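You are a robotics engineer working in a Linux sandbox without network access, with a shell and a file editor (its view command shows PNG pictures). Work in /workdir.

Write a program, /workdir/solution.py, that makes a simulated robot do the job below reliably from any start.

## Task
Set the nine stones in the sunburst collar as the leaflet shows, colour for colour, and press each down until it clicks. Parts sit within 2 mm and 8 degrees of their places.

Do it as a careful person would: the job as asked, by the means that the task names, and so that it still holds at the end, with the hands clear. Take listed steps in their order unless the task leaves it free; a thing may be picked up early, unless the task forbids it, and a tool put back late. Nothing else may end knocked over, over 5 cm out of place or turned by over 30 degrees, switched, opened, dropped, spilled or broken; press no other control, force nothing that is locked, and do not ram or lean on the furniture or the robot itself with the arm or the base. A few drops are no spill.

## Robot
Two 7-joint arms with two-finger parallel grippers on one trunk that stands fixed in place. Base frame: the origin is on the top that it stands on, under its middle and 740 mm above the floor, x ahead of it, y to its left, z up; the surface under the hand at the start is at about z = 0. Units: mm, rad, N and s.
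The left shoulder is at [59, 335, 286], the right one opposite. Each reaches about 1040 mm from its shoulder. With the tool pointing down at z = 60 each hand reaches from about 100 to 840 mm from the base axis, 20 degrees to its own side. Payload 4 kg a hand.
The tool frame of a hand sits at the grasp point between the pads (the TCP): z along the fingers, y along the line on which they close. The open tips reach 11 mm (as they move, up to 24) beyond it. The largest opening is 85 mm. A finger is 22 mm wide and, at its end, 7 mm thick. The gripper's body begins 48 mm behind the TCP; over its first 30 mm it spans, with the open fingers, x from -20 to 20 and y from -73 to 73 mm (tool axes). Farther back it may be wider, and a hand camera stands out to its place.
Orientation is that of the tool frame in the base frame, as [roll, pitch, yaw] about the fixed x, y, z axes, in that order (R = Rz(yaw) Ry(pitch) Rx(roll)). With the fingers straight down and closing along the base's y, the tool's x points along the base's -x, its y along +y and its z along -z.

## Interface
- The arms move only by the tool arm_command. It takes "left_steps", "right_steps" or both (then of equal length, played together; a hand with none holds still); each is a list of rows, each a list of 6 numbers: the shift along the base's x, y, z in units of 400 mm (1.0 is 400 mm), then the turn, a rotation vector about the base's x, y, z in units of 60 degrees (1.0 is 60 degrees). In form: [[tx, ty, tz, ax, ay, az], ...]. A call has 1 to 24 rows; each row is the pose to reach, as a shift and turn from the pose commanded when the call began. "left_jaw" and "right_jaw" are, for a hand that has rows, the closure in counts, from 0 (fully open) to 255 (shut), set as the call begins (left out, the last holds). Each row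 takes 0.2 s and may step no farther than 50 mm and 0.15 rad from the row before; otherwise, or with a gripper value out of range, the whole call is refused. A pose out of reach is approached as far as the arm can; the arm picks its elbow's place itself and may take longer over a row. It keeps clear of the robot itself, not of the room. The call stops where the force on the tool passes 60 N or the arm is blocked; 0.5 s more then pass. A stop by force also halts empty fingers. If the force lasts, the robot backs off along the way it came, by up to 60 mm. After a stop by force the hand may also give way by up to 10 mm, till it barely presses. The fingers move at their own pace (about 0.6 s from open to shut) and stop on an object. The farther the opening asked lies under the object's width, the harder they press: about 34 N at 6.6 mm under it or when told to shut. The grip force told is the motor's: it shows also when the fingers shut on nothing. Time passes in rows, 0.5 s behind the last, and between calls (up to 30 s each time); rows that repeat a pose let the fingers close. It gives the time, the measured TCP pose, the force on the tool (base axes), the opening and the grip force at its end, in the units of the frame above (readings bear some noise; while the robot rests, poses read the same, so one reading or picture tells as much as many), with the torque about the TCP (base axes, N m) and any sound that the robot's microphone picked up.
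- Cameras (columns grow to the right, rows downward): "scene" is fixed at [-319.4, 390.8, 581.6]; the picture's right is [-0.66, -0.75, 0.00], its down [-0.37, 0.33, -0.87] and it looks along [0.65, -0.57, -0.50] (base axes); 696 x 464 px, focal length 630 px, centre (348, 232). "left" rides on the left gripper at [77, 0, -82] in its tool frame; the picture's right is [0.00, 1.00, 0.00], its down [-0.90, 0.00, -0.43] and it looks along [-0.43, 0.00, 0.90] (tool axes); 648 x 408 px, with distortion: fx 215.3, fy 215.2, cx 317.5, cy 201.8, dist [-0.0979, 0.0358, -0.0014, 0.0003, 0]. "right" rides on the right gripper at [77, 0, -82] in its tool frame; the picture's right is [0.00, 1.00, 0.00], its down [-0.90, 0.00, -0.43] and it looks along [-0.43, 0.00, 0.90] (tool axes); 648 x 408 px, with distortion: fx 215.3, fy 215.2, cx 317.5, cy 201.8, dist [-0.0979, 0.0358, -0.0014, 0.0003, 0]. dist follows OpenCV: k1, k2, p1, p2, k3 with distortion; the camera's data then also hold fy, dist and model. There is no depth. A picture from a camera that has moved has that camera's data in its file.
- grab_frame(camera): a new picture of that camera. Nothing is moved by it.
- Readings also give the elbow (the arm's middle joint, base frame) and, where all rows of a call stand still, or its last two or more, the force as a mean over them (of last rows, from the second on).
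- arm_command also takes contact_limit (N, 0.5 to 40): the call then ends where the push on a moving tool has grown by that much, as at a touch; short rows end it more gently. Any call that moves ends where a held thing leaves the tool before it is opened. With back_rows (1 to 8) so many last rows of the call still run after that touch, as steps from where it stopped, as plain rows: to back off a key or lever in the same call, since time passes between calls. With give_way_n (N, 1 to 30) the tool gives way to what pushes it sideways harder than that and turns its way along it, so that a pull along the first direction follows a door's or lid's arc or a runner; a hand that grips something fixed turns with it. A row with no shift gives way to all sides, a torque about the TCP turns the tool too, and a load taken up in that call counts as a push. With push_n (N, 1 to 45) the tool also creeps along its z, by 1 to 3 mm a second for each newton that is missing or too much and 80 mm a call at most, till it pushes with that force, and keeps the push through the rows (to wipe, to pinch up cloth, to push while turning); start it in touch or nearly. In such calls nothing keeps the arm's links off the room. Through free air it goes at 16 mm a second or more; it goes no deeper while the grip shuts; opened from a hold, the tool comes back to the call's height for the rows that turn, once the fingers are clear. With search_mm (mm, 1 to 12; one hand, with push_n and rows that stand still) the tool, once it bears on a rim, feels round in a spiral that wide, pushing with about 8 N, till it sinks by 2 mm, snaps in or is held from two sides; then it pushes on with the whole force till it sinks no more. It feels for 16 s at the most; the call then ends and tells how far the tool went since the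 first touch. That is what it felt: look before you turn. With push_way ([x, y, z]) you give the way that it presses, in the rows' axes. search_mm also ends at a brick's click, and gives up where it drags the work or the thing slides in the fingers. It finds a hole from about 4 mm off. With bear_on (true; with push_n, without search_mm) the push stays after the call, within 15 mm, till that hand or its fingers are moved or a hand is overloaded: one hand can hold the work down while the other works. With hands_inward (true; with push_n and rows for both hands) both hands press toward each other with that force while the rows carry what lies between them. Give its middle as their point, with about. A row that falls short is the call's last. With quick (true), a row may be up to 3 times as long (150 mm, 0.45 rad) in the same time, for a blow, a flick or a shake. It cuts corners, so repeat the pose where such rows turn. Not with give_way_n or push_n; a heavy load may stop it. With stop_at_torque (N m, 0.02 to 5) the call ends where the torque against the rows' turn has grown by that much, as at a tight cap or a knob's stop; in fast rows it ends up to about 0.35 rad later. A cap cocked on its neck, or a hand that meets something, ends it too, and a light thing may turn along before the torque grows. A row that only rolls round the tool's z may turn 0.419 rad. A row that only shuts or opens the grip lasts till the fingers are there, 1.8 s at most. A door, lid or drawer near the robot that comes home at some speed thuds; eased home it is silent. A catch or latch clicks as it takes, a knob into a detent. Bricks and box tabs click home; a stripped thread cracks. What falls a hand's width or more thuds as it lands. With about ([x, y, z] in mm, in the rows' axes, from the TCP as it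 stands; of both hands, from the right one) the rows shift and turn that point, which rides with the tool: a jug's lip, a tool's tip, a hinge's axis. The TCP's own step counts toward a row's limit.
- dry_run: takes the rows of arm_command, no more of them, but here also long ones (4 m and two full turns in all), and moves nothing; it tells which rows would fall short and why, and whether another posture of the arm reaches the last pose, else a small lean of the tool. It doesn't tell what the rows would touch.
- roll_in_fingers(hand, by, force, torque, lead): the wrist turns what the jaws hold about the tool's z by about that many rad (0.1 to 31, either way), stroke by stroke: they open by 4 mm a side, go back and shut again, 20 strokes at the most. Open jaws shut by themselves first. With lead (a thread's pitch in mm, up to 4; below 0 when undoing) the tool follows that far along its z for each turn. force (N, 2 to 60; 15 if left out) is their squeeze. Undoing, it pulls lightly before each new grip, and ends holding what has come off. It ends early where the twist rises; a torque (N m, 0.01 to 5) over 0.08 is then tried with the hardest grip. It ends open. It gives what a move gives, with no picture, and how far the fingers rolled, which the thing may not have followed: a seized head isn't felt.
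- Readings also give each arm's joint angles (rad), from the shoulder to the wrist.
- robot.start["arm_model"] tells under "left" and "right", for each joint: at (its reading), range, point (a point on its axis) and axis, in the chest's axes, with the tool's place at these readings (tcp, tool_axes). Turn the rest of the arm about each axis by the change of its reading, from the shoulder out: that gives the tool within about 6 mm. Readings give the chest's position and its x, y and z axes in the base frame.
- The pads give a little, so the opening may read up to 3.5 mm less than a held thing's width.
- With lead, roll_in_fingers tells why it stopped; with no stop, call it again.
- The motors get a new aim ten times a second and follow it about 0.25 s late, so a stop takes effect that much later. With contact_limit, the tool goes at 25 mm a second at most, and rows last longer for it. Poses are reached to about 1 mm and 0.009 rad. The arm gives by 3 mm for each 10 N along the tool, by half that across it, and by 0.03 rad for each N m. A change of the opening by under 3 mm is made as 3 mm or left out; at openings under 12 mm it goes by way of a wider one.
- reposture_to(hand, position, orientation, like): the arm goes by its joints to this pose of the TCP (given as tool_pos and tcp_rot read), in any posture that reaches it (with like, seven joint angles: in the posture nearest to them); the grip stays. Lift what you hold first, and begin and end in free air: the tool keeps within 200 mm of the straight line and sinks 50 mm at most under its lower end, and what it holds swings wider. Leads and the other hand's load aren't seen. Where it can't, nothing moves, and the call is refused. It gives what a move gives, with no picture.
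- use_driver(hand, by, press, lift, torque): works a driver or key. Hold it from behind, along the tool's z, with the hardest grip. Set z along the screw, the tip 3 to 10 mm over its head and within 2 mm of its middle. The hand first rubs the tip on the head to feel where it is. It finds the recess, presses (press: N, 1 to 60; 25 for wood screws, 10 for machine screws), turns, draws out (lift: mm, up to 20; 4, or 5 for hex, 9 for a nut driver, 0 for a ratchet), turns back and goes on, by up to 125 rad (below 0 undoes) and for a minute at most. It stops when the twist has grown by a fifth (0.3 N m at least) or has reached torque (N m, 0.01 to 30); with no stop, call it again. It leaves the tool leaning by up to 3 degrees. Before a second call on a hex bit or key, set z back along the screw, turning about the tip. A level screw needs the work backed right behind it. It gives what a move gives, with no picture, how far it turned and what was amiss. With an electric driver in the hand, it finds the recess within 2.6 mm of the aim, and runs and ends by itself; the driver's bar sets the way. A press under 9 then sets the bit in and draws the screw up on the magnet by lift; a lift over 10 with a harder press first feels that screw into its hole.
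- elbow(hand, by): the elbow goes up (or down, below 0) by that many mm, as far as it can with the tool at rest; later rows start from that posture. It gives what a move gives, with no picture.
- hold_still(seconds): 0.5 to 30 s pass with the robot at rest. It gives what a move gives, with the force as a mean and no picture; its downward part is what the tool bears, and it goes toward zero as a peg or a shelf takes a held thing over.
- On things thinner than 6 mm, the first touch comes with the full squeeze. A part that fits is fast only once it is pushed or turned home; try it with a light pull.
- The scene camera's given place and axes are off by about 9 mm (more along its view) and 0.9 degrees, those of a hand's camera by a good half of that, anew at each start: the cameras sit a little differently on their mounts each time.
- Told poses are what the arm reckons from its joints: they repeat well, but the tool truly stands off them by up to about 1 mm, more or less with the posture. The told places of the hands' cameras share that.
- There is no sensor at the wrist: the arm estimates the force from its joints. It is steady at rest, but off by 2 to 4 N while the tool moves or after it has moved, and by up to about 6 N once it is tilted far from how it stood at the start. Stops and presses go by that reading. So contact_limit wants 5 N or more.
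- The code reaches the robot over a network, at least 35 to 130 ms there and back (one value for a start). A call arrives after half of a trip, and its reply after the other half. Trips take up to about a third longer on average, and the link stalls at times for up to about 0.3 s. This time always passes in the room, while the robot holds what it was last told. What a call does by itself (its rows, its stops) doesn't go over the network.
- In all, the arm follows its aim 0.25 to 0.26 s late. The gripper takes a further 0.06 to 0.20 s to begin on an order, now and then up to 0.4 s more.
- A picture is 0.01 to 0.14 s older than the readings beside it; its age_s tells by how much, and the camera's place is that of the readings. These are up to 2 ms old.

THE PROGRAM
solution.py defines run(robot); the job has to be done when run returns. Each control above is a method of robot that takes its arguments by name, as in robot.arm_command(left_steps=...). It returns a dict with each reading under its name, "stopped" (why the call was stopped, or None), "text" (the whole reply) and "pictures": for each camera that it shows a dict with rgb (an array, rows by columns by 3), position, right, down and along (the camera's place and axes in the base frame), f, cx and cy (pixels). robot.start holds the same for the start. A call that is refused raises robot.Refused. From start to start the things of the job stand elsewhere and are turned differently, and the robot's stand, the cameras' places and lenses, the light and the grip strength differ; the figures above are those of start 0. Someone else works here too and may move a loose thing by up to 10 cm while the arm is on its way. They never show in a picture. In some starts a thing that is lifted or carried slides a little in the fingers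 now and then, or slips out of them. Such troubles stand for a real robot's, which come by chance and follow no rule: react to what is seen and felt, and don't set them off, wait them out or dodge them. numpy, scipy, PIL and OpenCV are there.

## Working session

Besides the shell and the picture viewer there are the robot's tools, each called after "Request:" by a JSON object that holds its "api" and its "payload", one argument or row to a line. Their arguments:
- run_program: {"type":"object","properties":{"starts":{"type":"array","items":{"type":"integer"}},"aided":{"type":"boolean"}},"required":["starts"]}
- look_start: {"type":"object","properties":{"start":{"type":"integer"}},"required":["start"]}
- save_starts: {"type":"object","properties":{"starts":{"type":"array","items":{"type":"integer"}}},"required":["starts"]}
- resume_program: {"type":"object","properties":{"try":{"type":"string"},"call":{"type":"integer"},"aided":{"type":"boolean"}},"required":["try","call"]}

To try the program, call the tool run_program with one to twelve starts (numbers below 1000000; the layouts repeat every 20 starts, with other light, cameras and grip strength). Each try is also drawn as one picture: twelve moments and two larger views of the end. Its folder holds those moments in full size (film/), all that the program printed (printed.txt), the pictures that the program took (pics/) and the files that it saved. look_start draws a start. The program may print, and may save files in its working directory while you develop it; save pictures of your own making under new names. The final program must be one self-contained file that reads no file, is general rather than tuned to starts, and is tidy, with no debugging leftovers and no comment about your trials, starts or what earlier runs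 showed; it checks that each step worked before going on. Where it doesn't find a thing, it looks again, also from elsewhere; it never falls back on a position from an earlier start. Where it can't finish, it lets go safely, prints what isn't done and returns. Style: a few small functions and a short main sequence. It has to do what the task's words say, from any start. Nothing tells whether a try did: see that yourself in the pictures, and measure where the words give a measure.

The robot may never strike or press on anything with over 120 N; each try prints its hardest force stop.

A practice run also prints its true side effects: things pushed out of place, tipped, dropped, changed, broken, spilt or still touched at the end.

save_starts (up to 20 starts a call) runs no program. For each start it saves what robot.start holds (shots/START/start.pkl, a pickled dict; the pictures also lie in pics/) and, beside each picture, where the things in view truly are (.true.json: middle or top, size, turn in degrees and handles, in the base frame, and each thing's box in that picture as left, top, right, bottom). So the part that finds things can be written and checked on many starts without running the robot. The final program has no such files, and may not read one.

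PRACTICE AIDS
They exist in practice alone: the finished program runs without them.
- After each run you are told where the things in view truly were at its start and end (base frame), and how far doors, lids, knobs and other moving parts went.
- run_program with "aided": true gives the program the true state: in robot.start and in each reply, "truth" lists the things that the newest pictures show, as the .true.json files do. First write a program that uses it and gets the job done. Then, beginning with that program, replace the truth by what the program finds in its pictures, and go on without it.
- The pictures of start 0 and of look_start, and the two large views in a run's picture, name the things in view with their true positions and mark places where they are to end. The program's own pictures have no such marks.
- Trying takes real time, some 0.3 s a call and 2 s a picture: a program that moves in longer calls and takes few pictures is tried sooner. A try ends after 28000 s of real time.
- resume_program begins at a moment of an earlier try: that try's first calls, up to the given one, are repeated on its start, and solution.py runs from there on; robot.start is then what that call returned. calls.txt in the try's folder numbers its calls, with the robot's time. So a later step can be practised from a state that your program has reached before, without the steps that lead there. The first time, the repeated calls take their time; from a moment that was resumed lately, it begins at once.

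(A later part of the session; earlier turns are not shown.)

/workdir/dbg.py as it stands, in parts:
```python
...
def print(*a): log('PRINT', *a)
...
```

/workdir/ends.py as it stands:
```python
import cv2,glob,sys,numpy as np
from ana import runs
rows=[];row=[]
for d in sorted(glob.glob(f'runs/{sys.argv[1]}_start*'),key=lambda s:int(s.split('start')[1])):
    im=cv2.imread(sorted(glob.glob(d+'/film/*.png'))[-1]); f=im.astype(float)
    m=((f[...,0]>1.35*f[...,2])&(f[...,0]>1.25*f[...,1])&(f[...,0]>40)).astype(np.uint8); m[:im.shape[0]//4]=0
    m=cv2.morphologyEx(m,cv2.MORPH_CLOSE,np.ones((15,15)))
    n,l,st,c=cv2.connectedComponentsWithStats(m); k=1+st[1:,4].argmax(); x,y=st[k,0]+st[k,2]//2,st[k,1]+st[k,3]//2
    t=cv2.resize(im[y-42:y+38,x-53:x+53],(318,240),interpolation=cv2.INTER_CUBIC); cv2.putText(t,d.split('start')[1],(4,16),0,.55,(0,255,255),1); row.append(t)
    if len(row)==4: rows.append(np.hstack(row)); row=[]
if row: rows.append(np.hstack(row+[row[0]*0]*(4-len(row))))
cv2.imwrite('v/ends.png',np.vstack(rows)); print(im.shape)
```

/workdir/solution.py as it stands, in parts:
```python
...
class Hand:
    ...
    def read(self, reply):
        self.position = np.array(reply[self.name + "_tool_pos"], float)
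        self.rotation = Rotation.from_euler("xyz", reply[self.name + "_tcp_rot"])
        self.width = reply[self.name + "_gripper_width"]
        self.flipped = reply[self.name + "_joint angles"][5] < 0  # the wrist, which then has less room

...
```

Request:
{"api": "run_program", "payload": {
  "starts": [512,513,514,515,516,517,518,519,520,528,529,530]
}}

```text
start 512: the program ran to its end; ended at 333 s after 229 calls; force stops 0; side effects: none; picture: runs/037_start512/film.png
truly, at the start (base frame, mm): round stone middle [213.0, 143.0, 10.0], turned -89.0 degrees; square stone middle [291.0, -279.0, 10.0], turned -120.0 degrees; square stone middle [124.0, 97.0, 10.0], turned -32.0 degrees; square stone middle [191.0, -273.0, 10.0], turned -84.0 degrees; drop stone middle [195.0, -224.0, 10.0], turned -109.0 degrees; drop stone middle [146.0, 165.0, 10.0], turned -66.0 degrees; drop stone middle [245.0, -225.0, 10.0], turned -65.0 degrees; drop stone middle [242.0, -275.0, 10.0], turned -69.0 degrees; drop stone middle [101.0, 142.0, 10.0], turned -42.0 degrees; collar leaflet middle [475.0, -62.0, 133.0], turned -86.0 degrees; spare stone middle [297.0, -228.0, 10.0], turned -73.0 degrees; charm leaflet middle [459.0, -540.0, 133.0], turned -90.0 degrees; spare bead middle [265.0, -381.0, 11.0], turned -90.0 degrees; stone tray middle [242.0, -251.0, 5.0], turned -93.0 degrees; ring bead middle [265.0, -429.0, 8.0], turned -90.0 degrees; ribbed bead middle [215.0, -381.0, 8.0], turned -90.0 degrees
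truly, at the end (base frame, mm): round stone middle [245.0, -55.0, 33.0], turned -90.0 degrees; square stone middle [226.0, -27.0, 33.0], turned -90.0 degrees; square stone middle [211.0, -55.0, 33.0], turned 0.0 degrees; square stone middle [226.0, -84.0, 33.0], turned 0.0 degrees; drop stone middle [226.0, -115.0, 33.0], turned -89.0 degrees; drop stone middle [196.0, -92.0, 33.0], turned -88.0 degrees; drop stone middle [184.0, -55.0, 33.0], turned -90.0 degrees; drop stone middle [195.0, -19.0, 33.0], turned -90.0 degrees; drop stone middle [226.0, 5.0, 33.0], turned -90.0 degrees; collar leaflet middle [475.0, -62.0, 133.0], turned -86.0 degrees; charm bar middle [210.0, -542.0, 94.0], turned -90.0 degrees; sunburst collar middle [211.0, -55.0, 27.0], turned -90.0 degrees; charm leaflet middle [459.0, -540.0, 133.0], turned -90.0 degrees; ring bead middle [265.0, -429.0, 8.0], turned -90.0 degrees; spare bead middle [215.0, -429.0, 10.0], turned -90.0 degrees; spare bead middle [265.0, -381.0, 11.0], turned -90.0 degrees

start 513: the program ran to its end; ended at 418 s after 286 calls; force stops 0; side effects: none; picture: runs/037_start513/film.png
truly, at the start (base frame, mm): round stone middle [311.0, 265.0, 10.0], turned -106.0 degrees; square stone middle [203.0, -155.0, 10.0], turned -114.0 degrees; square stone middle [213.0, 246.0, 10.0], turned -49.0 degrees; square stone middle [103.0, -161.0, 10.0], turned -78.0 degrees; drop stone middle [101.0, -111.0, 10.0], turned -103.0 degrees; drop stone middle [253.0, 305.0, 10.0], turned -82.0 degrees; drop stone middle [151.0, -106.0, 10.0], turned -58.0 degrees; drop stone middle [154.0, -157.0, 10.0], turned -63.0 degrees; drop stone middle [204.0, 296.0, 10.0], turned -58.0 degrees; collar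 leaflet middle [493.0, 118.0, 133.0], turned -89.0 degrees; sunburst collar middle [261.0, 45.0, 27.0], turned -90.0 degrees; spare stone middle [203.0, -104.0, 10.0], turned -67.0 degrees; stone tray middle [151.0, -133.0, 5.0], turned -87.0 degrees; polishing cloth middle [159.0, 703.0, 16.0], its own corners [[74.0, 737.0, 1.0], [54.0, 655.0, 2.0], [224.0, 705.0, 1.0], [195.0, 828.0, 1.0]], 32% lying open; spare bead middle [315.0, -281.0, 11.0], turned -90.0 degrees; spare stone middle [262.0, 256.0, 10.0], turned -94.0 degrees
truly, at the end (base frame, mm): round stone middle [295.0, 45.0, 33.0], turned -92.0 degrees; square stone middle [276.0, 74.0, 33.0], turned -90.0 degrees; square stone middle [261.0, 45.0, 33.0], turned -91.0 degrees; square stone middle [276.0, 17.0, 33.0], turned -90.0 degrees; drop stone middle [234.0, 45.0, 33.0], turned -90.0 degrees; drop stone middle [245.0, 9.0, 33.0], turned -92.0 degrees; drop stone middle [276.0, -15.0, 33.0], turned -90.0 degrees; drop stone middle [246.0, 82.0, 33.0], turned -91.0 degrees; drop stone middle [276.0, 105.0, 33.0], turned -89.0 degrees; charm bar middle [260.0, -442.0, 94.0], turned -90.0 degrees; sunburst collar middle [261.0, 45.0, 27.0], turned -90.0 degrees; collar leaflet middle [493.0, 118.0, 133.0], turned -89.0 degrees; barrel bead middle [265.0, -551.0, 10.0], turned -90.0 degrees; bead tray middle [265.0, -575.0, 5.0], turned -90.0 degrees; spare stone middle [203.0, -104.0, 10.0], turned -67.0 degrees; charm leaflet middle [509.0, -440.0, 133.0], turned -90.0 degrees
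Setback: the teal stone doesn't find its seat

start 514: the program ran to its end; ended at 368 s after 252 calls; force stops 0; side effects: none; picture: runs/037_start514/film.png
truly, at the start (base frame, mm): round stone middle [306.0, 186.0, 10.0], turned -80.0 degrees; square stone middle [332.0, -211.0, 10.0], turned -116.0 degrees; square stone middle [226.0, 126.0, 10.0], turned -23.0 degrees; square stone middle [232.0, -212.0, 10.0], turned -80.0 degrees; drop stone middle [232.0, -163.0, 10.0], turned -105.0 degrees; drop stone middle [237.0, 196.0, 10.0], turned -57.0 degrees; drop stone middle [282.0, -160.0, 10.0], turned -61.0 degrees; drop stone middle [283.0, -210.0, 10.0], turned -65.0 degrees; drop stone middle [196.0, 167.0, 10.0], turned -32.0 degrees; spare stone middle [334.0, -160.0, 10.0], turned -69.0 degrees; stone tray middle [281.0, -187.0, 5.0], turned -89.0 degrees; spare bead middle [365.0, -331.0, 11.0], turned -90.0 degrees; sunburst collar middle [311.0, -5.0, 27.0], turned -90.0 degrees; ribbed bead middle [315.0, -331.0, 8.0], turned -90.0 degrees; collar leaflet middle [586.0, 63.0, 133.0], turned -84.0 degrees; ring bead middle [365.0, -379.0, 8.0], turned -90.0 degrees
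truly, at the end (base frame, mm): round stone middle [345.0, -5.0, 33.0], turned -92.0 degrees; square stone middle [326.0, 23.0, 33.0], turned -90.0 degrees; square stone middle [311.0, -5.0, 33.0], turned 1.0 degrees; square stone middle [326.0, -34.0, 33.0], turned -89.0 degrees; drop stone middle [284.0, -5.0, 33.0], turned -89.0 degrees; drop stone middle [295.0, -42.0, 33.0], turned -90.0 degrees; drop stone middle [326.0, 55.0, 33.0], turned -90.0 degrees; drop stone middle [295.0, 31.0, 33.0], turned -91.0 degrees; drop stone middle [326.0, -66.0, 33.0], turned -90.0 degrees; sunburst collar middle [311.0, -5.0, 27.0], turned -90.0 degrees; spare stone middle [334.0, -160.0, 10.0], turned -69.0 degrees; spare stone middle [266.0, 156.0, 10.0], turned -68.0 degrees; collar leaflet middle [586.0, 63.0, 133.0], turned -84.0 degrees; polishing cloth middle [209.0, 653.0, 16.0], its own corners [[124.0, 687.0, 1.0], [104.0, 605.0, 2.0], [274.0, 655.0, 1.0], [245.0, 778.0, 1.0]], 32% lying open; stone tray middle [251.0, 176.0, 5.0], turned -53.0 degrees; stone tray middle [282.0, -187.0, 5.0], turned -89.0 degrees

start 515: the program ran to its end; ended at 327 s after 224 calls; force stops 0; side effects: none; picture: runs/037_start515/film.png
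truly, at the start (base frame, mm): round stone middle [322.0, 140.0, 10.0], turned -115.0 degrees; square stone middle [354.0, -213.0, 10.0], turned -114.0 degrees; square stone middle [222.0, 136.0, 10.0], turned -58.0 degrees; square stone middle [254.0, -218.0, 10.0], turned -78.0 degrees; drop stone middle [253.0, -169.0, 10.0], turned -103.0 degrees; drop stone middle [272.0, 187.0, 10.0], turned -92.0 degrees; drop stone middle [302.0, -164.0, 10.0], turned -59.0 degrees; drop stone middle [305.0, -214.0, 10.0], turned -63.0 degrees; drop stone middle [221.0, 187.0, 10.0], turned -67.0 degrees; collar leaflet middle [571.0, -35.0, 133.0], turned -100.0 degrees; spare stone middle [354.0, -161.0, 10.0], turned -67.0 degrees; sunburst collar middle [311.0, -5.0, 27.0], turned -90.0 degrees; stone tray middle [271.0, 163.0, 5.0], turned -88.0 degrees; spare stone middle [272.0, 138.0, 10.0], turned -103.0 degrees; stone tray middle [303.0, -190.0, 5.0], turned -87.0 degrees; spare bead middle [365.0, -331.0, 11.0], turned -90.0 degrees
truly, at the end (base frame, mm): round stone middle [344.0, -5.0, 33.0], turned -123.0 degrees; square stone middle [326.0, 23.0, 33.0], turned -90.0 degrees; square stone middle [310.0, -5.0, 33.0], turned -91.0 degrees; square stone middle [326.0, -34.0, 33.0], turned -90.0 degrees; drop stone middle [325.0, -65.0, 33.0], turned -90.0 degrees; drop stone middle [295.0, -42.0, 33.0], turned -90.0 degrees; drop stone middle [284.0, -5.0, 33.0], turned -91.0 degrees; drop stone middle [295.0, 32.0, 33.0], turned -91.0 degrees; drop stone middle [326.0, 55.0, 33.0], turned -90.0 degrees; charm bar middle [310.0, -492.0, 94.0], turned -90.0 degrees; sunburst collar middle [311.0, -5.0, 27.0], turned -90.0 degrees; collar leaflet middle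 [571.0, -35.0, 133.0], turned -100.0 degrees; barrel bead middle [265.0, -379.0, 10.0], turned -90.0 degrees; spare stone middle [272.0, 138.0, 10.0], turned -103.0 degrees; spare bead middle [315.0, -379.0, 10.0], turned -90.0 degrees; spare stone middle [355.0, -162.0, 10.0], turned -67.0 degrees

start 516: the program ran to its end; ended at 337 s after 224 calls; force stops 0; side effects: none; picture: runs/037_start516/film.png
truly, at the start (base frame, mm): round stone middle [322.0, 143.0, 10.0], turned -122.0 degrees; square stone middle [374.0, -201.0, 10.0], turned -114.0 degrees; square stone middle [223.0, 152.0, 10.0], turned -65.0 degrees; square stone middle [274.0, -207.0, 10.0], turned -77.0 degrees; drop stone middle [272.0, -158.0, 10.0], turned -102.0 degrees; drop stone middle [278.0, 197.0, 10.0], turned -99.0 degrees; drop stone middle [322.0, -153.0, 10.0], turned -58.0 degrees; drop stone middle [325.0, -203.0, 10.0], turned -63.0 degrees; drop stone middle [228.0, 203.0, 10.0], turned -74.0 degrees; collar leaflet middle [533.0, -15.0, 133.0], turned -91.0 degrees; sunburst collar middle [311.0, -5.0, 27.0], turned -90.0 degrees; stone tray middle [275.0, 173.0, 5.0], turned -95.0 degrees; spare stone middle [374.0, -150.0, 10.0], turned -67.0 degrees; spare stone middle [272.0, 148.0, 10.0], turned -110.0 degrees; stone tray middle [323.0, -179.0, 5.0], turned -87.0 degrees; spare bead middle [365.0, -331.0, 11.0], turned -90.0 degrees
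truly, at the end (base frame, mm): round stone middle [345.0, -5.0, 33.0], turned -120.0 degrees; square stone middle [326.0, 23.0, 33.0], turned -89.0 degrees; square stone middle [311.0, -5.0, 33.0], turned -90.0 degrees; square stone middle [327.0, -34.0, 33.0], turned -90.0 degrees; drop stone middle [327.0, -66.0, 33.0], turned -91.0 degrees; drop stone middle [296.0, -42.0, 33.0], turned -89.0 degrees; drop stone middle [284.0, -5.0, 33.0], turned -89.0 degrees; drop stone middle [296.0, 31.0, 33.0], turned -91.0 degrees; drop stone middle [326.0, 55.0, 33.0], turned -90.0 degrees; charm bar middle [310.0, -492.0, 94.0], turned -90.0 degrees; sunburst collar middle [311.0, -5.0, 27.0], turned -90.0 degrees; collar leaflet middle [533.0, -15.0, 133.0], turned -91.0 degrees; barrel bead middle [265.0, -379.0, 10.0], turned -90.0 degrees; spare bead middle [315.0, -379.0, 10.0], turned -90.0 degrees; spare stone middle [374.0, -151.0, 10.0], turned -67.0 degrees; spare stone middle [272.0, 148.0, 10.0], turned -110.0 degrees

start 517: the program ran to its end; ended at 338 s after 228 calls; force stops 0; side effects: none; picture: runs/037_start517/film.png
truly, at the start (base frame, mm): round stone middle [254.0, 178.0, 10.0], turned -98.0 degrees; square stone middle [384.0, -231.0, 10.0], turned -119.0 degrees; square stone middle [159.0, 144.0, 10.0], turned -40.0 degrees; square stone middle [284.0, -228.0, 10.0], turned -83.0 degrees; drop stone middle [287.0, -179.0, 10.0], turned -108.0 degrees; drop stone middle [191.0, 208.0, 10.0], turned -74.0 degrees; drop stone middle [336.0, -178.0, 10.0], turned -63.0 degrees; drop stone middle [335.0, -228.0, 10.0], turned -68.0 degrees; drop stone middle [143.0, 193.0, 10.0], turned -50.0 degrees; collar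 leaflet middle [574.0, 59.0, 133.0], turned -101.0 degrees; sunburst collar middle [311.0, -5.0, 27.0], turned -90.0 degrees; spare stone middle [389.0, -180.0, 10.0], turned -72.0 degrees; stone tray middle [335.0, -204.0, 5.0], turned -92.0 degrees; spare bead middle [365.0, -331.0, 11.0], turned -90.0 degrees; ribbed bead middle [315.0, -331.0, 8.0], turned -90.0 degrees; spare stone middle [206.0, 161.0, 10.0], turned -85.0 degrees
truly, at the end (base frame, mm): round stone middle [345.0, -6.0, 33.0], turned -90.0 degrees; square stone middle [326.0, 23.0, 33.0], turned -90.0 degrees; square stone middle [311.0, -6.0, 33.0], turned 0.0 degrees; square stone middle [326.0, -34.0, 33.0], turned -89.0 degrees; drop stone middle [326.0, -66.0, 33.0], turned -90.0 degrees; drop stone middle [296.0, -42.0, 33.0], turned -89.0 degrees; drop stone middle [284.0, -6.0, 33.0], turned -90.0 degrees; drop stone middle [295.0, 31.0, 33.0], turned -90.0 degrees; drop stone middle [326.0, 54.0, 33.0], turned -90.0 degrees; charm bar middle [310.0, -492.0, 94.0], turned -90.0 degrees; sunburst collar middle [311.0, -6.0, 27.0], turned -90.0 degrees; barrel bead middle [265.0, -379.0, 10.0], turned -90.0 degrees; collar leaflet middle [574.0, 59.0, 133.0], turned -101.0 degrees; spare bead middle [315.0, -379.0, 10.0], turned -90.0 degrees; barrel bead middle [315.0, -601.0, 10.0], turned -90.0 degrees; drum bead middle [265.0, -331.0, 12.0], turned -90.0 degrees

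start 518: the program ran to its end; ended at 328 s after 224 calls; force stops 0; side effects: none; picture: runs/037_start518/film.png
truly, at the start (base frame, mm): round stone middle [388.0, 174.0, 10.0], turned -122.0 degrees; square stone middle [286.0, -217.0, 10.0], turned -111.0 degrees; square stone middle [289.0, 183.0, 10.0], turned -65.0 degrees; square stone middle [187.0, -228.0, 10.0], turned -75.0 degrees; drop stone middle [183.0, -179.0, 10.0], turned -100.0 degrees; drop stone middle [344.0, 228.0, 10.0], turned -99.0 degrees; drop stone middle [232.0, -171.0, 10.0], turned -56.0 degrees; drop stone middle [237.0, -221.0, 10.0], turned -60.0 degrees; drop stone middle [294.0, 234.0, 10.0], turned -74.0 degrees; collar leaflet middle [584.0, 53.0, 133.0], turned -88.0 degrees; stone tray middle [341.0, 203.0, 5.0], turned -95.0 degrees; spare stone middle [338.0, 179.0, 10.0], turned -110.0 degrees; sunburst collar middle [311.0, -5.0, 27.0], turned -90.0 degrees; spare stone middle [284.0, -166.0, 10.0], turned -64.0 degrees; spare bead middle [365.0, -331.0, 11.0], turned -90.0 degrees; stone tray middle [234.0, -198.0, 5.0], turned -84.0 degrees
truly, at the end (base frame, mm): round stone middle [345.0, -6.0, 33.0], turned -121.0 degrees; square stone middle [326.0, 23.0, 33.0], turned -89.0 degrees; square stone middle [311.0, -6.0, 33.0], turned -90.0 degrees; square stone middle [326.0, -34.0, 33.0], turned -89.0 degrees; drop stone middle [326.0, -66.0, 33.0], turned -91.0 degrees; drop stone middle [296.0, -42.0, 33.0], turned -90.0 degrees; drop stone middle [284.0, -6.0, 33.0], turned -90.0 degrees; drop stone middle [296.0, 31.0, 33.0], turned -90.0 degrees; drop stone middle [326.0, 54.0, 33.0], turned -90.0 degrees; charm bar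 middle [310.0, -492.0, 94.0], turned -90.0 degrees; sunburst collar middle [311.0, -6.0, 27.0], turned -90.0 degrees; barrel bead middle [265.0, -379.0, 10.0], turned -90.0 degrees; spare bead middle [315.0, -379.0, 10.0], turned -90.0 degrees; collar leaflet middle [584.0, 53.0, 133.0], turned -88.0 degrees; spare stone middle [284.0, -167.0, 10.0], turned -64.0 degrees; drum bead middle [265.0, -331.0, 12.0], turned -90.0 degrees

start 519: the program ran to its end; ended at 348 s after 224 calls; force stops 0; side effects: none; picture: runs/037_start519/film.png
truly, at the start (base frame, mm): round stone middle [312.0, 175.0, 10.0], turned -127.0 degrees; square stone middle [368.0, -235.0, 10.0], turned -124.0 degrees; square stone middle [213.0, 193.0, 10.0], turned -70.0 degrees; square stone middle [269.0, -224.0, 10.0], turned -87.0 degrees; drop stone middle [276.0, -175.0, 10.0], turned -113.0 degrees; drop stone middle [272.0, 233.0, 10.0], turned -104.0 degrees; drop stone middle [325.0, -179.0, 10.0], turned -68.0 degrees; drop stone middle [320.0, -229.0, 10.0], turned -73.0 degrees; drop stone middle [223.0, 243.0, 10.0], turned -79.0 degrees; spare stone middle [377.0, -185.0, 10.0], turned -77.0 degrees; stone tray middle [322.0, -205.0, 5.0], turned -97.0 degrees; sunburst collar middle [311.0, -5.0, 27.0], turned -90.0 degrees; collar leaflet middle [585.0, 79.0, 133.0], turned -102.0 degrees; spare bead middle [365.0, -331.0, 11.0], turned -90.0 degrees; ribbed bead middle [315.0, -331.0, 8.0], turned -90.0 degrees; ring bead middle [365.0, -379.0, 8.0], turned -90.0 degrees
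truly, at the end (base frame, mm): round stone middle [345.0, -6.0, 33.0], turned -122.0 degrees; square stone middle [326.0, 23.0, 33.0], turned -90.0 degrees; square stone middle [311.0, -6.0, 33.0], turned -90.0 degrees; square stone middle [326.0, -34.0, 33.0], turned -90.0 degrees; drop stone middle [326.0, -66.0, 33.0], turned -89.0 degrees; drop stone middle [295.0, -42.0, 33.0], turned -90.0 degrees; drop stone middle [284.0, -6.0, 33.0], turned -90.0 degrees; drop stone middle [295.0, 31.0, 33.0], turned -90.0 degrees; drop stone middle [326.0, 55.0, 33.0], turned -89.0 degrees; charm bar middle [310.0, -492.0, 94.0], turned -90.0 degrees; sunburst collar middle [311.0, -6.0, 27.0], turned -90.0 degrees; barrel bead middle [265.0, -379.0, 10.0], turned -90.0 degrees; spare bead middle [315.0, -379.0, 10.0], turned -90.0 degrees; barrel bead middle [315.0, -601.0, 10.0], turned -90.0 degrees; collar leaflet middle [585.0, 79.0, 133.0], turned -102.0 degrees; drum bead middle [265.0, -331.0, 12.0], turned -90.0 degrees

start 520: the program ran to its end; ended at 331 s after 226 calls; force stops 0; side effects: none; picture: runs/037_start520/film.png
truly, at the start (base frame, mm): round stone middle [365.0, 140.0, 10.0], turned -96.0 degrees; square stone middle [296.0, -271.0, 10.0], turned -115.0 degrees; square stone middle [272.0, 104.0, 10.0], turned -39.0 degrees; square stone middle [196.0, -275.0, 10.0], turned -79.0 degrees; drop stone middle [195.0, -226.0, 10.0], turned -104.0 degrees; drop stone middle [302.0, 169.0, 10.0], turned -73.0 degrees; drop stone middle [245.0, -221.0, 10.0], turned -59.0 degrees; drop stone middle [247.0, -272.0, 10.0], turned -64.0 degrees; drop stone middle [255.0, 152.0, 10.0], turned -48.0 degrees; spare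 bead middle [365.0, -381.0, 11.0], turned -90.0 degrees; collar leaflet middle [590.0, -22.0, 133.0], turned -80.0 degrees; spare stone middle [297.0, -220.0, 10.0], turned -68.0 degrees; spare stone middle [319.0, 122.0, 10.0], turned -84.0 degrees; charm leaflet middle [559.0, -540.0, 133.0], turned -90.0 degrees; ring bead middle [365.0, -429.0, 8.0], turned -90.0 degrees; ribbed bead middle [315.0, -381.0, 8.0], turned -90.0 degrees
truly, at the end (base frame, mm): round stone middle [344.0, -55.0, 33.0], turned -90.0 degrees; square stone middle [325.0, -27.0, 33.0], turned -90.0 degrees; square stone middle [310.0, -55.0, 33.0], turned 0.0 degrees; square stone middle [326.0, -84.0, 33.0], turned 1.0 degrees; drop stone middle [326.0, -116.0, 33.0], turned -90.0 degrees; drop stone middle [295.0, -92.0, 33.0], turned -91.0 degrees; drop stone middle [284.0, -56.0, 33.0], turned -90.0 degrees; drop stone middle [295.0, -19.0, 33.0], turned -90.0 degrees; drop stone middle [325.0, 5.0, 33.0], turned -90.0 degrees; charm bar middle [310.0, -542.0, 94.0], turned -90.0 degrees; sunburst collar middle [310.0, -55.0, 27.0], turned -89.0 degrees; barrel bead middle [265.0, -429.0, 10.0], turned -90.0 degrees; spare stone middle [319.0, 122.0, 10.0], turned -84.0 degrees; spare bead middle [315.0, -429.0, 10.0], turned -90.0 degrees; drum bead middle [265.0, -381.0, 12.0], turned -90.0 degrees; bead tray middle [315.0, -405.0, 5.0], turned -90.0 degrees

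start 528: the program ran to its end; ended at 347 s after 238 calls; force stops 0; side effects: none; picture: runs/037_start528/film.png
truly, at the start (base frame, mm): round stone middle [358.0, 138.0, 10.0], turned -121.0 degrees; square stone middle [306.0, -201.0, 10.0], turned -114.0 degrees; square stone middle [258.0, 145.0, 10.0], turned -64.0 degrees; square stone middle [206.0, -206.0, 10.0], turned -78.0 degrees; drop stone middle [205.0, -157.0, 10.0], turned -103.0 degrees; drop stone middle [312.0, 191.0, 10.0], turned -98.0 degrees; drop stone middle [255.0, -152.0, 10.0], turned -59.0 degrees; drop stone middle [257.0, -202.0, 10.0], turned -63.0 degrees; drop stone middle [262.0, 196.0, 10.0], turned -73.0 degrees; collar leaflet middle [540.0, 56.0, 133.0], turned -93.0 degrees; spare stone middle [308.0, 141.0, 10.0], turned -109.0 degrees; stone tray middle [309.0, 166.0, 5.0], turned -94.0 degrees; sunburst collar middle [261.0, -5.0, 27.0], turned -90.0 degrees; spare stone middle [307.0, -150.0, 10.0], turned -67.0 degrees; stone tray middle [255.0, -178.0, 5.0], turned -87.0 degrees; spare bead middle [315.0, -331.0, 11.0], turned -90.0 degrees
truly, at the end (base frame, mm): round stone middle [294.0, -5.0, 33.0], turned -123.0 degrees; square stone middle [276.0, -34.0, 33.0], turned -180.0 degrees; square stone middle [260.0, -5.0, 33.0], turned -90.0 degrees; square stone middle [276.0, 23.0, 33.0], turned -90.0 degrees; drop stone middle [275.0, -65.0, 33.0], turned -91.0 degrees; drop stone middle [245.0, -42.0, 33.0], turned -88.0 degrees; drop stone middle [234.0, -5.0, 33.0], turned -90.0 degrees; drop stone middle [246.0, 32.0, 33.0], turned -90.0 degrees; drop stone middle [276.0, 55.0, 33.0], turned -90.0 degrees; charm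 bar middle [260.0, -492.0, 94.0], turned -90.0 degrees; sunburst collar middle [261.0, -5.0, 27.0], turned -90.0 degrees; collar leaflet middle [540.0, 56.0, 133.0], turned -93.0 degrees; spare stone middle [308.0, 142.0, 10.0], turned -109.0 degrees; spare bead middle [265.0, -379.0, 10.0], turned -90.0 degrees; spare stone middle [307.0, -150.0, 10.0], turned -67.0 degrees; barrel bead middle [215.0, -379.0, 10.0], turned -90.0 degrees
Setback: the black stone isn't between the fingers

start 529: the program ran to its end; ended at 415 s after 288 calls; force stops 0; side effects: none; picture: runs/037_start529/film.png
truly, at the start (base frame, mm): round stone middle [295.0, 123.0, 10.0], turned -142.0 degrees; square stone middle [249.0, -249.0, 10.0], turned -120.0 degrees; square stone middle [204.0, 165.0, 10.0], turned -85.0 degrees; square stone middle [149.0, -244.0, 10.0], turned -84.0 degrees; drop stone middle [153.0, -195.0, 10.0], turned -109.0 degrees; drop stone middle [271.0, 189.0, 10.0], turned -119.0 degrees; drop stone middle [202.0, -195.0, 10.0], turned -64.0 degrees; drop stone middle [200.0, -245.0, 10.0], turned -69.0 degrees; drop stone middle [226.0, 211.0, 10.0], turned -94.0 degrees; collar leaflet middle [511.0, -75.0, 133.0], turned -94.0 degrees; spare stone middle [254.0, -198.0, 10.0], turned -73.0 degrees; sunburst collar middle [261.0, -55.0, 27.0], turned -90.0 degrees; spare bead middle [315.0, -381.0, 11.0], turned -90.0 degrees; stone tray middle [200.0, -221.0, 5.0], turned -93.0 degrees; spare stone middle [249.0, 144.0, 10.0], turned -130.0 degrees; stone tray middle [260.0, 167.0, 5.0], turned -115.0 degrees
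truly, at the end (base frame, mm): round stone middle [295.0, -56.0, 33.0], turned -150.0 degrees; square stone middle [276.0, -27.0, 33.0], turned -89.0 degrees; square stone middle [261.0, -56.0, 33.0], turned -91.0 degrees; square stone middle [276.0, -84.0, 33.0], turned 1.0 degrees; drop stone middle [234.0, -56.0, 33.0], turned -89.0 degrees; drop stone middle [246.0, -93.0, 33.0], turned -89.0 degrees; drop stone middle [276.0, -116.0, 33.0], turned -91.0 degrees; drop stone middle [245.0, -19.0, 33.0], turned -91.0 degrees; drop stone middle [275.0, 5.0, 33.0], turned -87.0 degrees; charm bar middle [260.0, -542.0, 94.0], turned -90.0 degrees; sunburst collar middle [261.0, -56.0, 27.0], turned -90.0 degrees; collar leaflet middle [511.0, -75.0, 133.0], turned -94.0 degrees; spare bead middle [265.0, -429.0, 10.0], turned -90.0 degrees; barrel bead middle [215.0, -429.0, 10.0], turned -90.0 degrees; ring bead middle [315.0, -429.0, 8.0], turned -90.0 degrees; bead tray middle [265.0, -405.0, 5.0], turned -90.0 degrees
Setback: the teal stone doesn't find its seat

start 530: the program ran to its end; ended at 363 s after 234 calls; force stops 0; side effects: none; picture: runs/037_start530/film.png
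truly, at the start (base frame, mm): round stone middle [315.0, 254.0, 10.0], turned -106.0 degrees; square stone middle [374.0, -165.0, 10.0], turned -115.0 degrees; square stone middle [217.0, 234.0, 10.0], turned -48.0 degrees; square stone middle [274.0, -168.0, 10.0], turned -79.0 degrees; drop stone middle [273.0, -119.0, 10.0], turned -104.0 degrees; drop stone middle [257.0, 293.0, 10.0], turned -82.0 degrees; drop stone middle [323.0, -115.0, 10.0], turned -60.0 degrees; drop stone middle [324.0, -166.0, 10.0], turned -64.0 degrees; drop stone middle [208.0, 285.0, 10.0], turned -58.0 degrees; collar leaflet middle [565.0, 25.0, 133.0], turned -80.0 degrees; sunburst collar middle [311.0, 45.0, 27.0], turned -90.0 degrees; spare stone middle [375.0, -114.0, 10.0], turned -68.0 degrees; stone tray middle [323.0, -142.0, 5.0], turned -88.0 degrees; spare stone middle [266.0, 244.0, 10.0], turned -93.0 degrees; stone tray middle [261.0, 269.0, 5.0], turned -78.0 degrees; spare bead middle [365.0, -281.0, 11.0], turned -90.0 degrees
truly, at the end (base frame, mm): round stone middle [345.0, 44.0, 33.0], turned -90.0 degrees; square stone middle [326.0, 73.0, 33.0], turned -89.0 degrees; square stone middle [311.0, 44.0, 33.0], turned -89.0 degrees; square stone middle [326.0, 16.0, 33.0], turned -89.0 degrees; drop stone middle [326.0, -16.0, 33.0], turned -90.0 degrees; drop stone middle [296.0, 7.0, 33.0], turned -90.0 degrees; drop stone middle [284.0, 44.0, 33.0], turned -90.0 degrees; drop stone middle [295.0, 81.0, 33.0], turned -90.0 degrees; drop stone middle [325.0, 104.0, 33.0], turned -90.0 degrees; charm bar middle [310.0, -442.0, 94.0], turned -90.0 degrees; sunburst collar middle [311.0, 44.0, 27.0], turned -89.0 degrees; loop nut middle [265.0, -551.0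, 17.0], turned -65.0 degrees; collar leaflet middle [565.0, 25.0, 133.0], turned -80.0 degrees; spare stone middle [375.0, -115.0, 10.0], turned -68.0 degrees; barrel bead middle [315.0, -551.0, 10.0], turned -90.0 degrees; stone tray middle [323.0, -143.0, 5.0], turned -88.0 degrees
Setback: the hand doesn't get lined up with the teal stone
```

```bash
cd /workdir && cp prog.py final_e.py && sed -i 's/x,y=st\[k,0\]+st\[k,2\]\/\/2,st\[k,1\]+st\[k,3\]\/\/2/r=((f[...,2]>1.9*f[...,1])\&(f[...,2]>1.9*f[...,0])\&(f[...,2]>70)).astype(np.uint8); r[:im.shape[0]\/\/4]=0; ys,xs=np.nonzero(r); d2=np.hypot(xs-c[k,0],ys-c[k,1]); j=d2<d2.min()+8; x,y=int(xs[j].mean()),int(ys[j].mean())+6/; s/im\[y-42:y+38,x-53:x+53\]/im[max(y-48,0):y+48,max(x-64,0):x+64]/' ends.py && python ends.py 037
```

```text
(400, 640, 3)
```

View /workdir/v/ends.png

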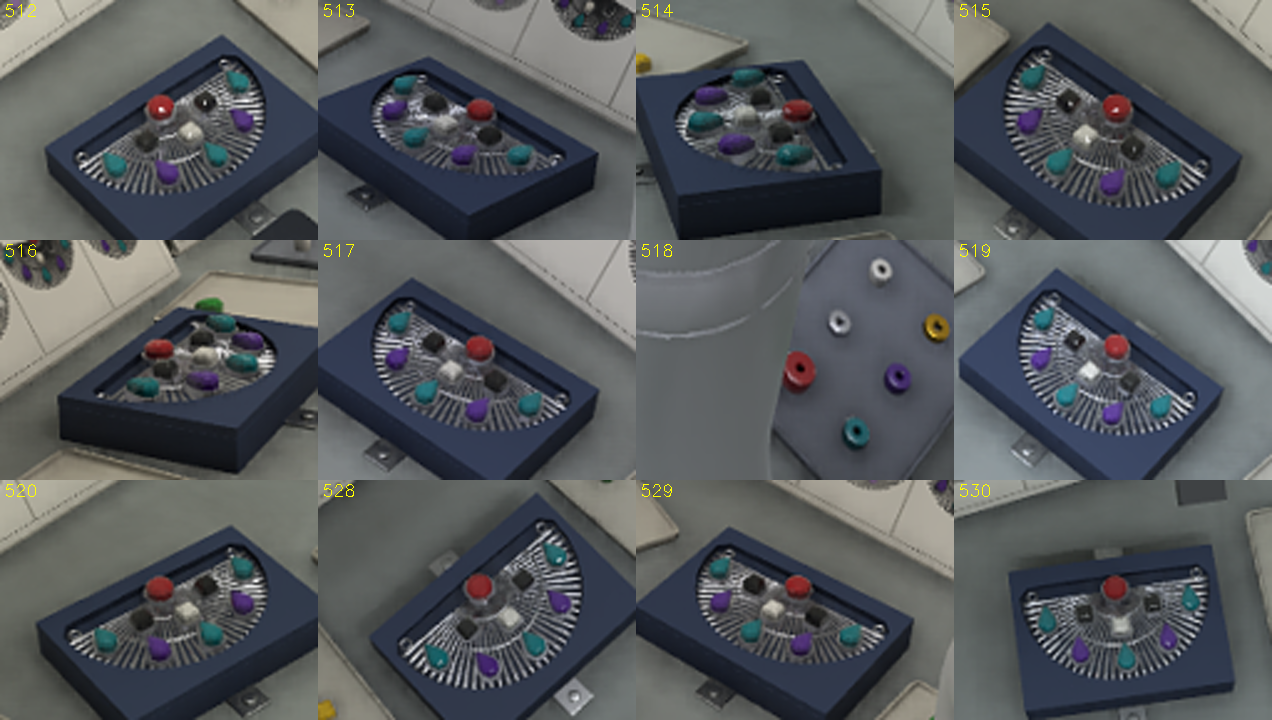

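View /workdir/runs/037_start529/film.png

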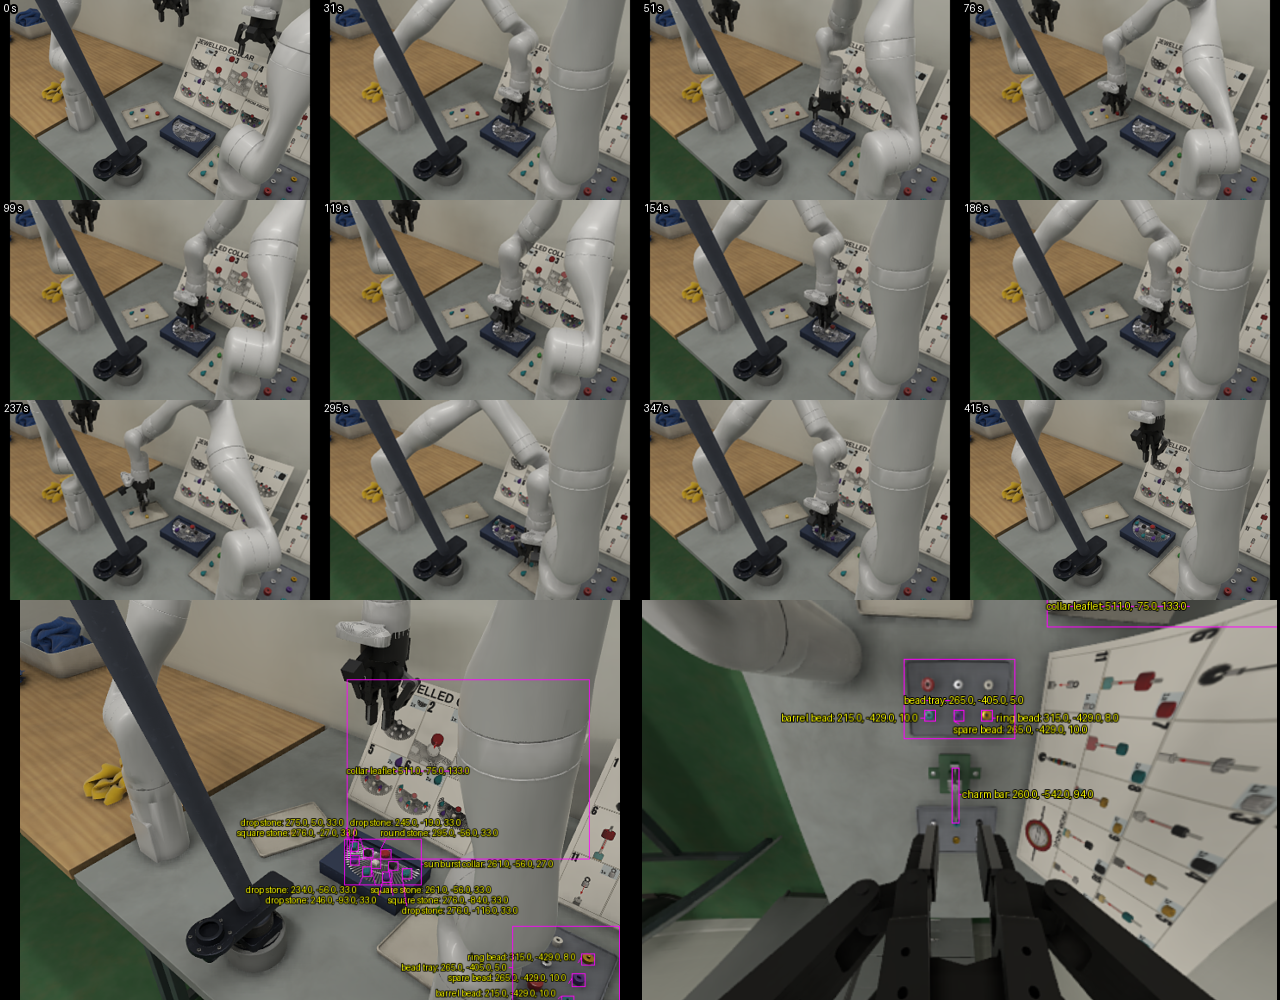

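```bash
cd /workdir && python ends.py 035 && python - <<'E'
import cv2,glob,numpy as np
e=cv2.imread('v/ends.png')
f=sorted(glob.glob('runs/037_start518/film/*.png'))[-1]; a=cv2.imread(f)
p=sorted(glob.glob('runs/037_start518/pics/*_left.png')+glob.glob('runs/037_start518/pics/*_right.png'))[-1]; b=cv2.imread(p)[:400]
row=np.hstack([a[:,:636],b[:,:636]])
cv2.imwrite('v/a.png',np.vstack([row,e])); print(f,p)
E
python - <<'E'
import ast,re
s=open('/workdir/solution.py').read(); t=ast.parse(s)
names=[n.name for n in ast.walk(t) if isinstance(n,(ast.FunctionDef,ast.ClassDef))]+re.findall(r'\b[A-Z]{3,}\b',s)
print('unused',[n for n in set(names) if len(re.findall(r'\b'+n+r'\b',s))<2])
print(max((n.end_lineno-n.lineno+1,n.name) for n in ast.walk(t) if isinstance(n,ast.FunctionDef)))
print(re.findall(r'truth|open\(|pickle|start \d|trial',s))
E
md5sum solution.py final_e.py runs/037_start512/solution.py
```

```text
(400, 640, 3)
runs/037_start518/film/11_328s.png runs/037_start518/pics/252_left.png
unused ['run', 'ZYX']
(26, 'pick')
[]
bc52b07054f0bd72481e068dc56c29fa  solution.py
bc52b07054f0bd72481e068dc56c29fa  final_e.py
bc52b07054f0bd72481e068dc56c29fa  runs/037_start512/solution.py
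```

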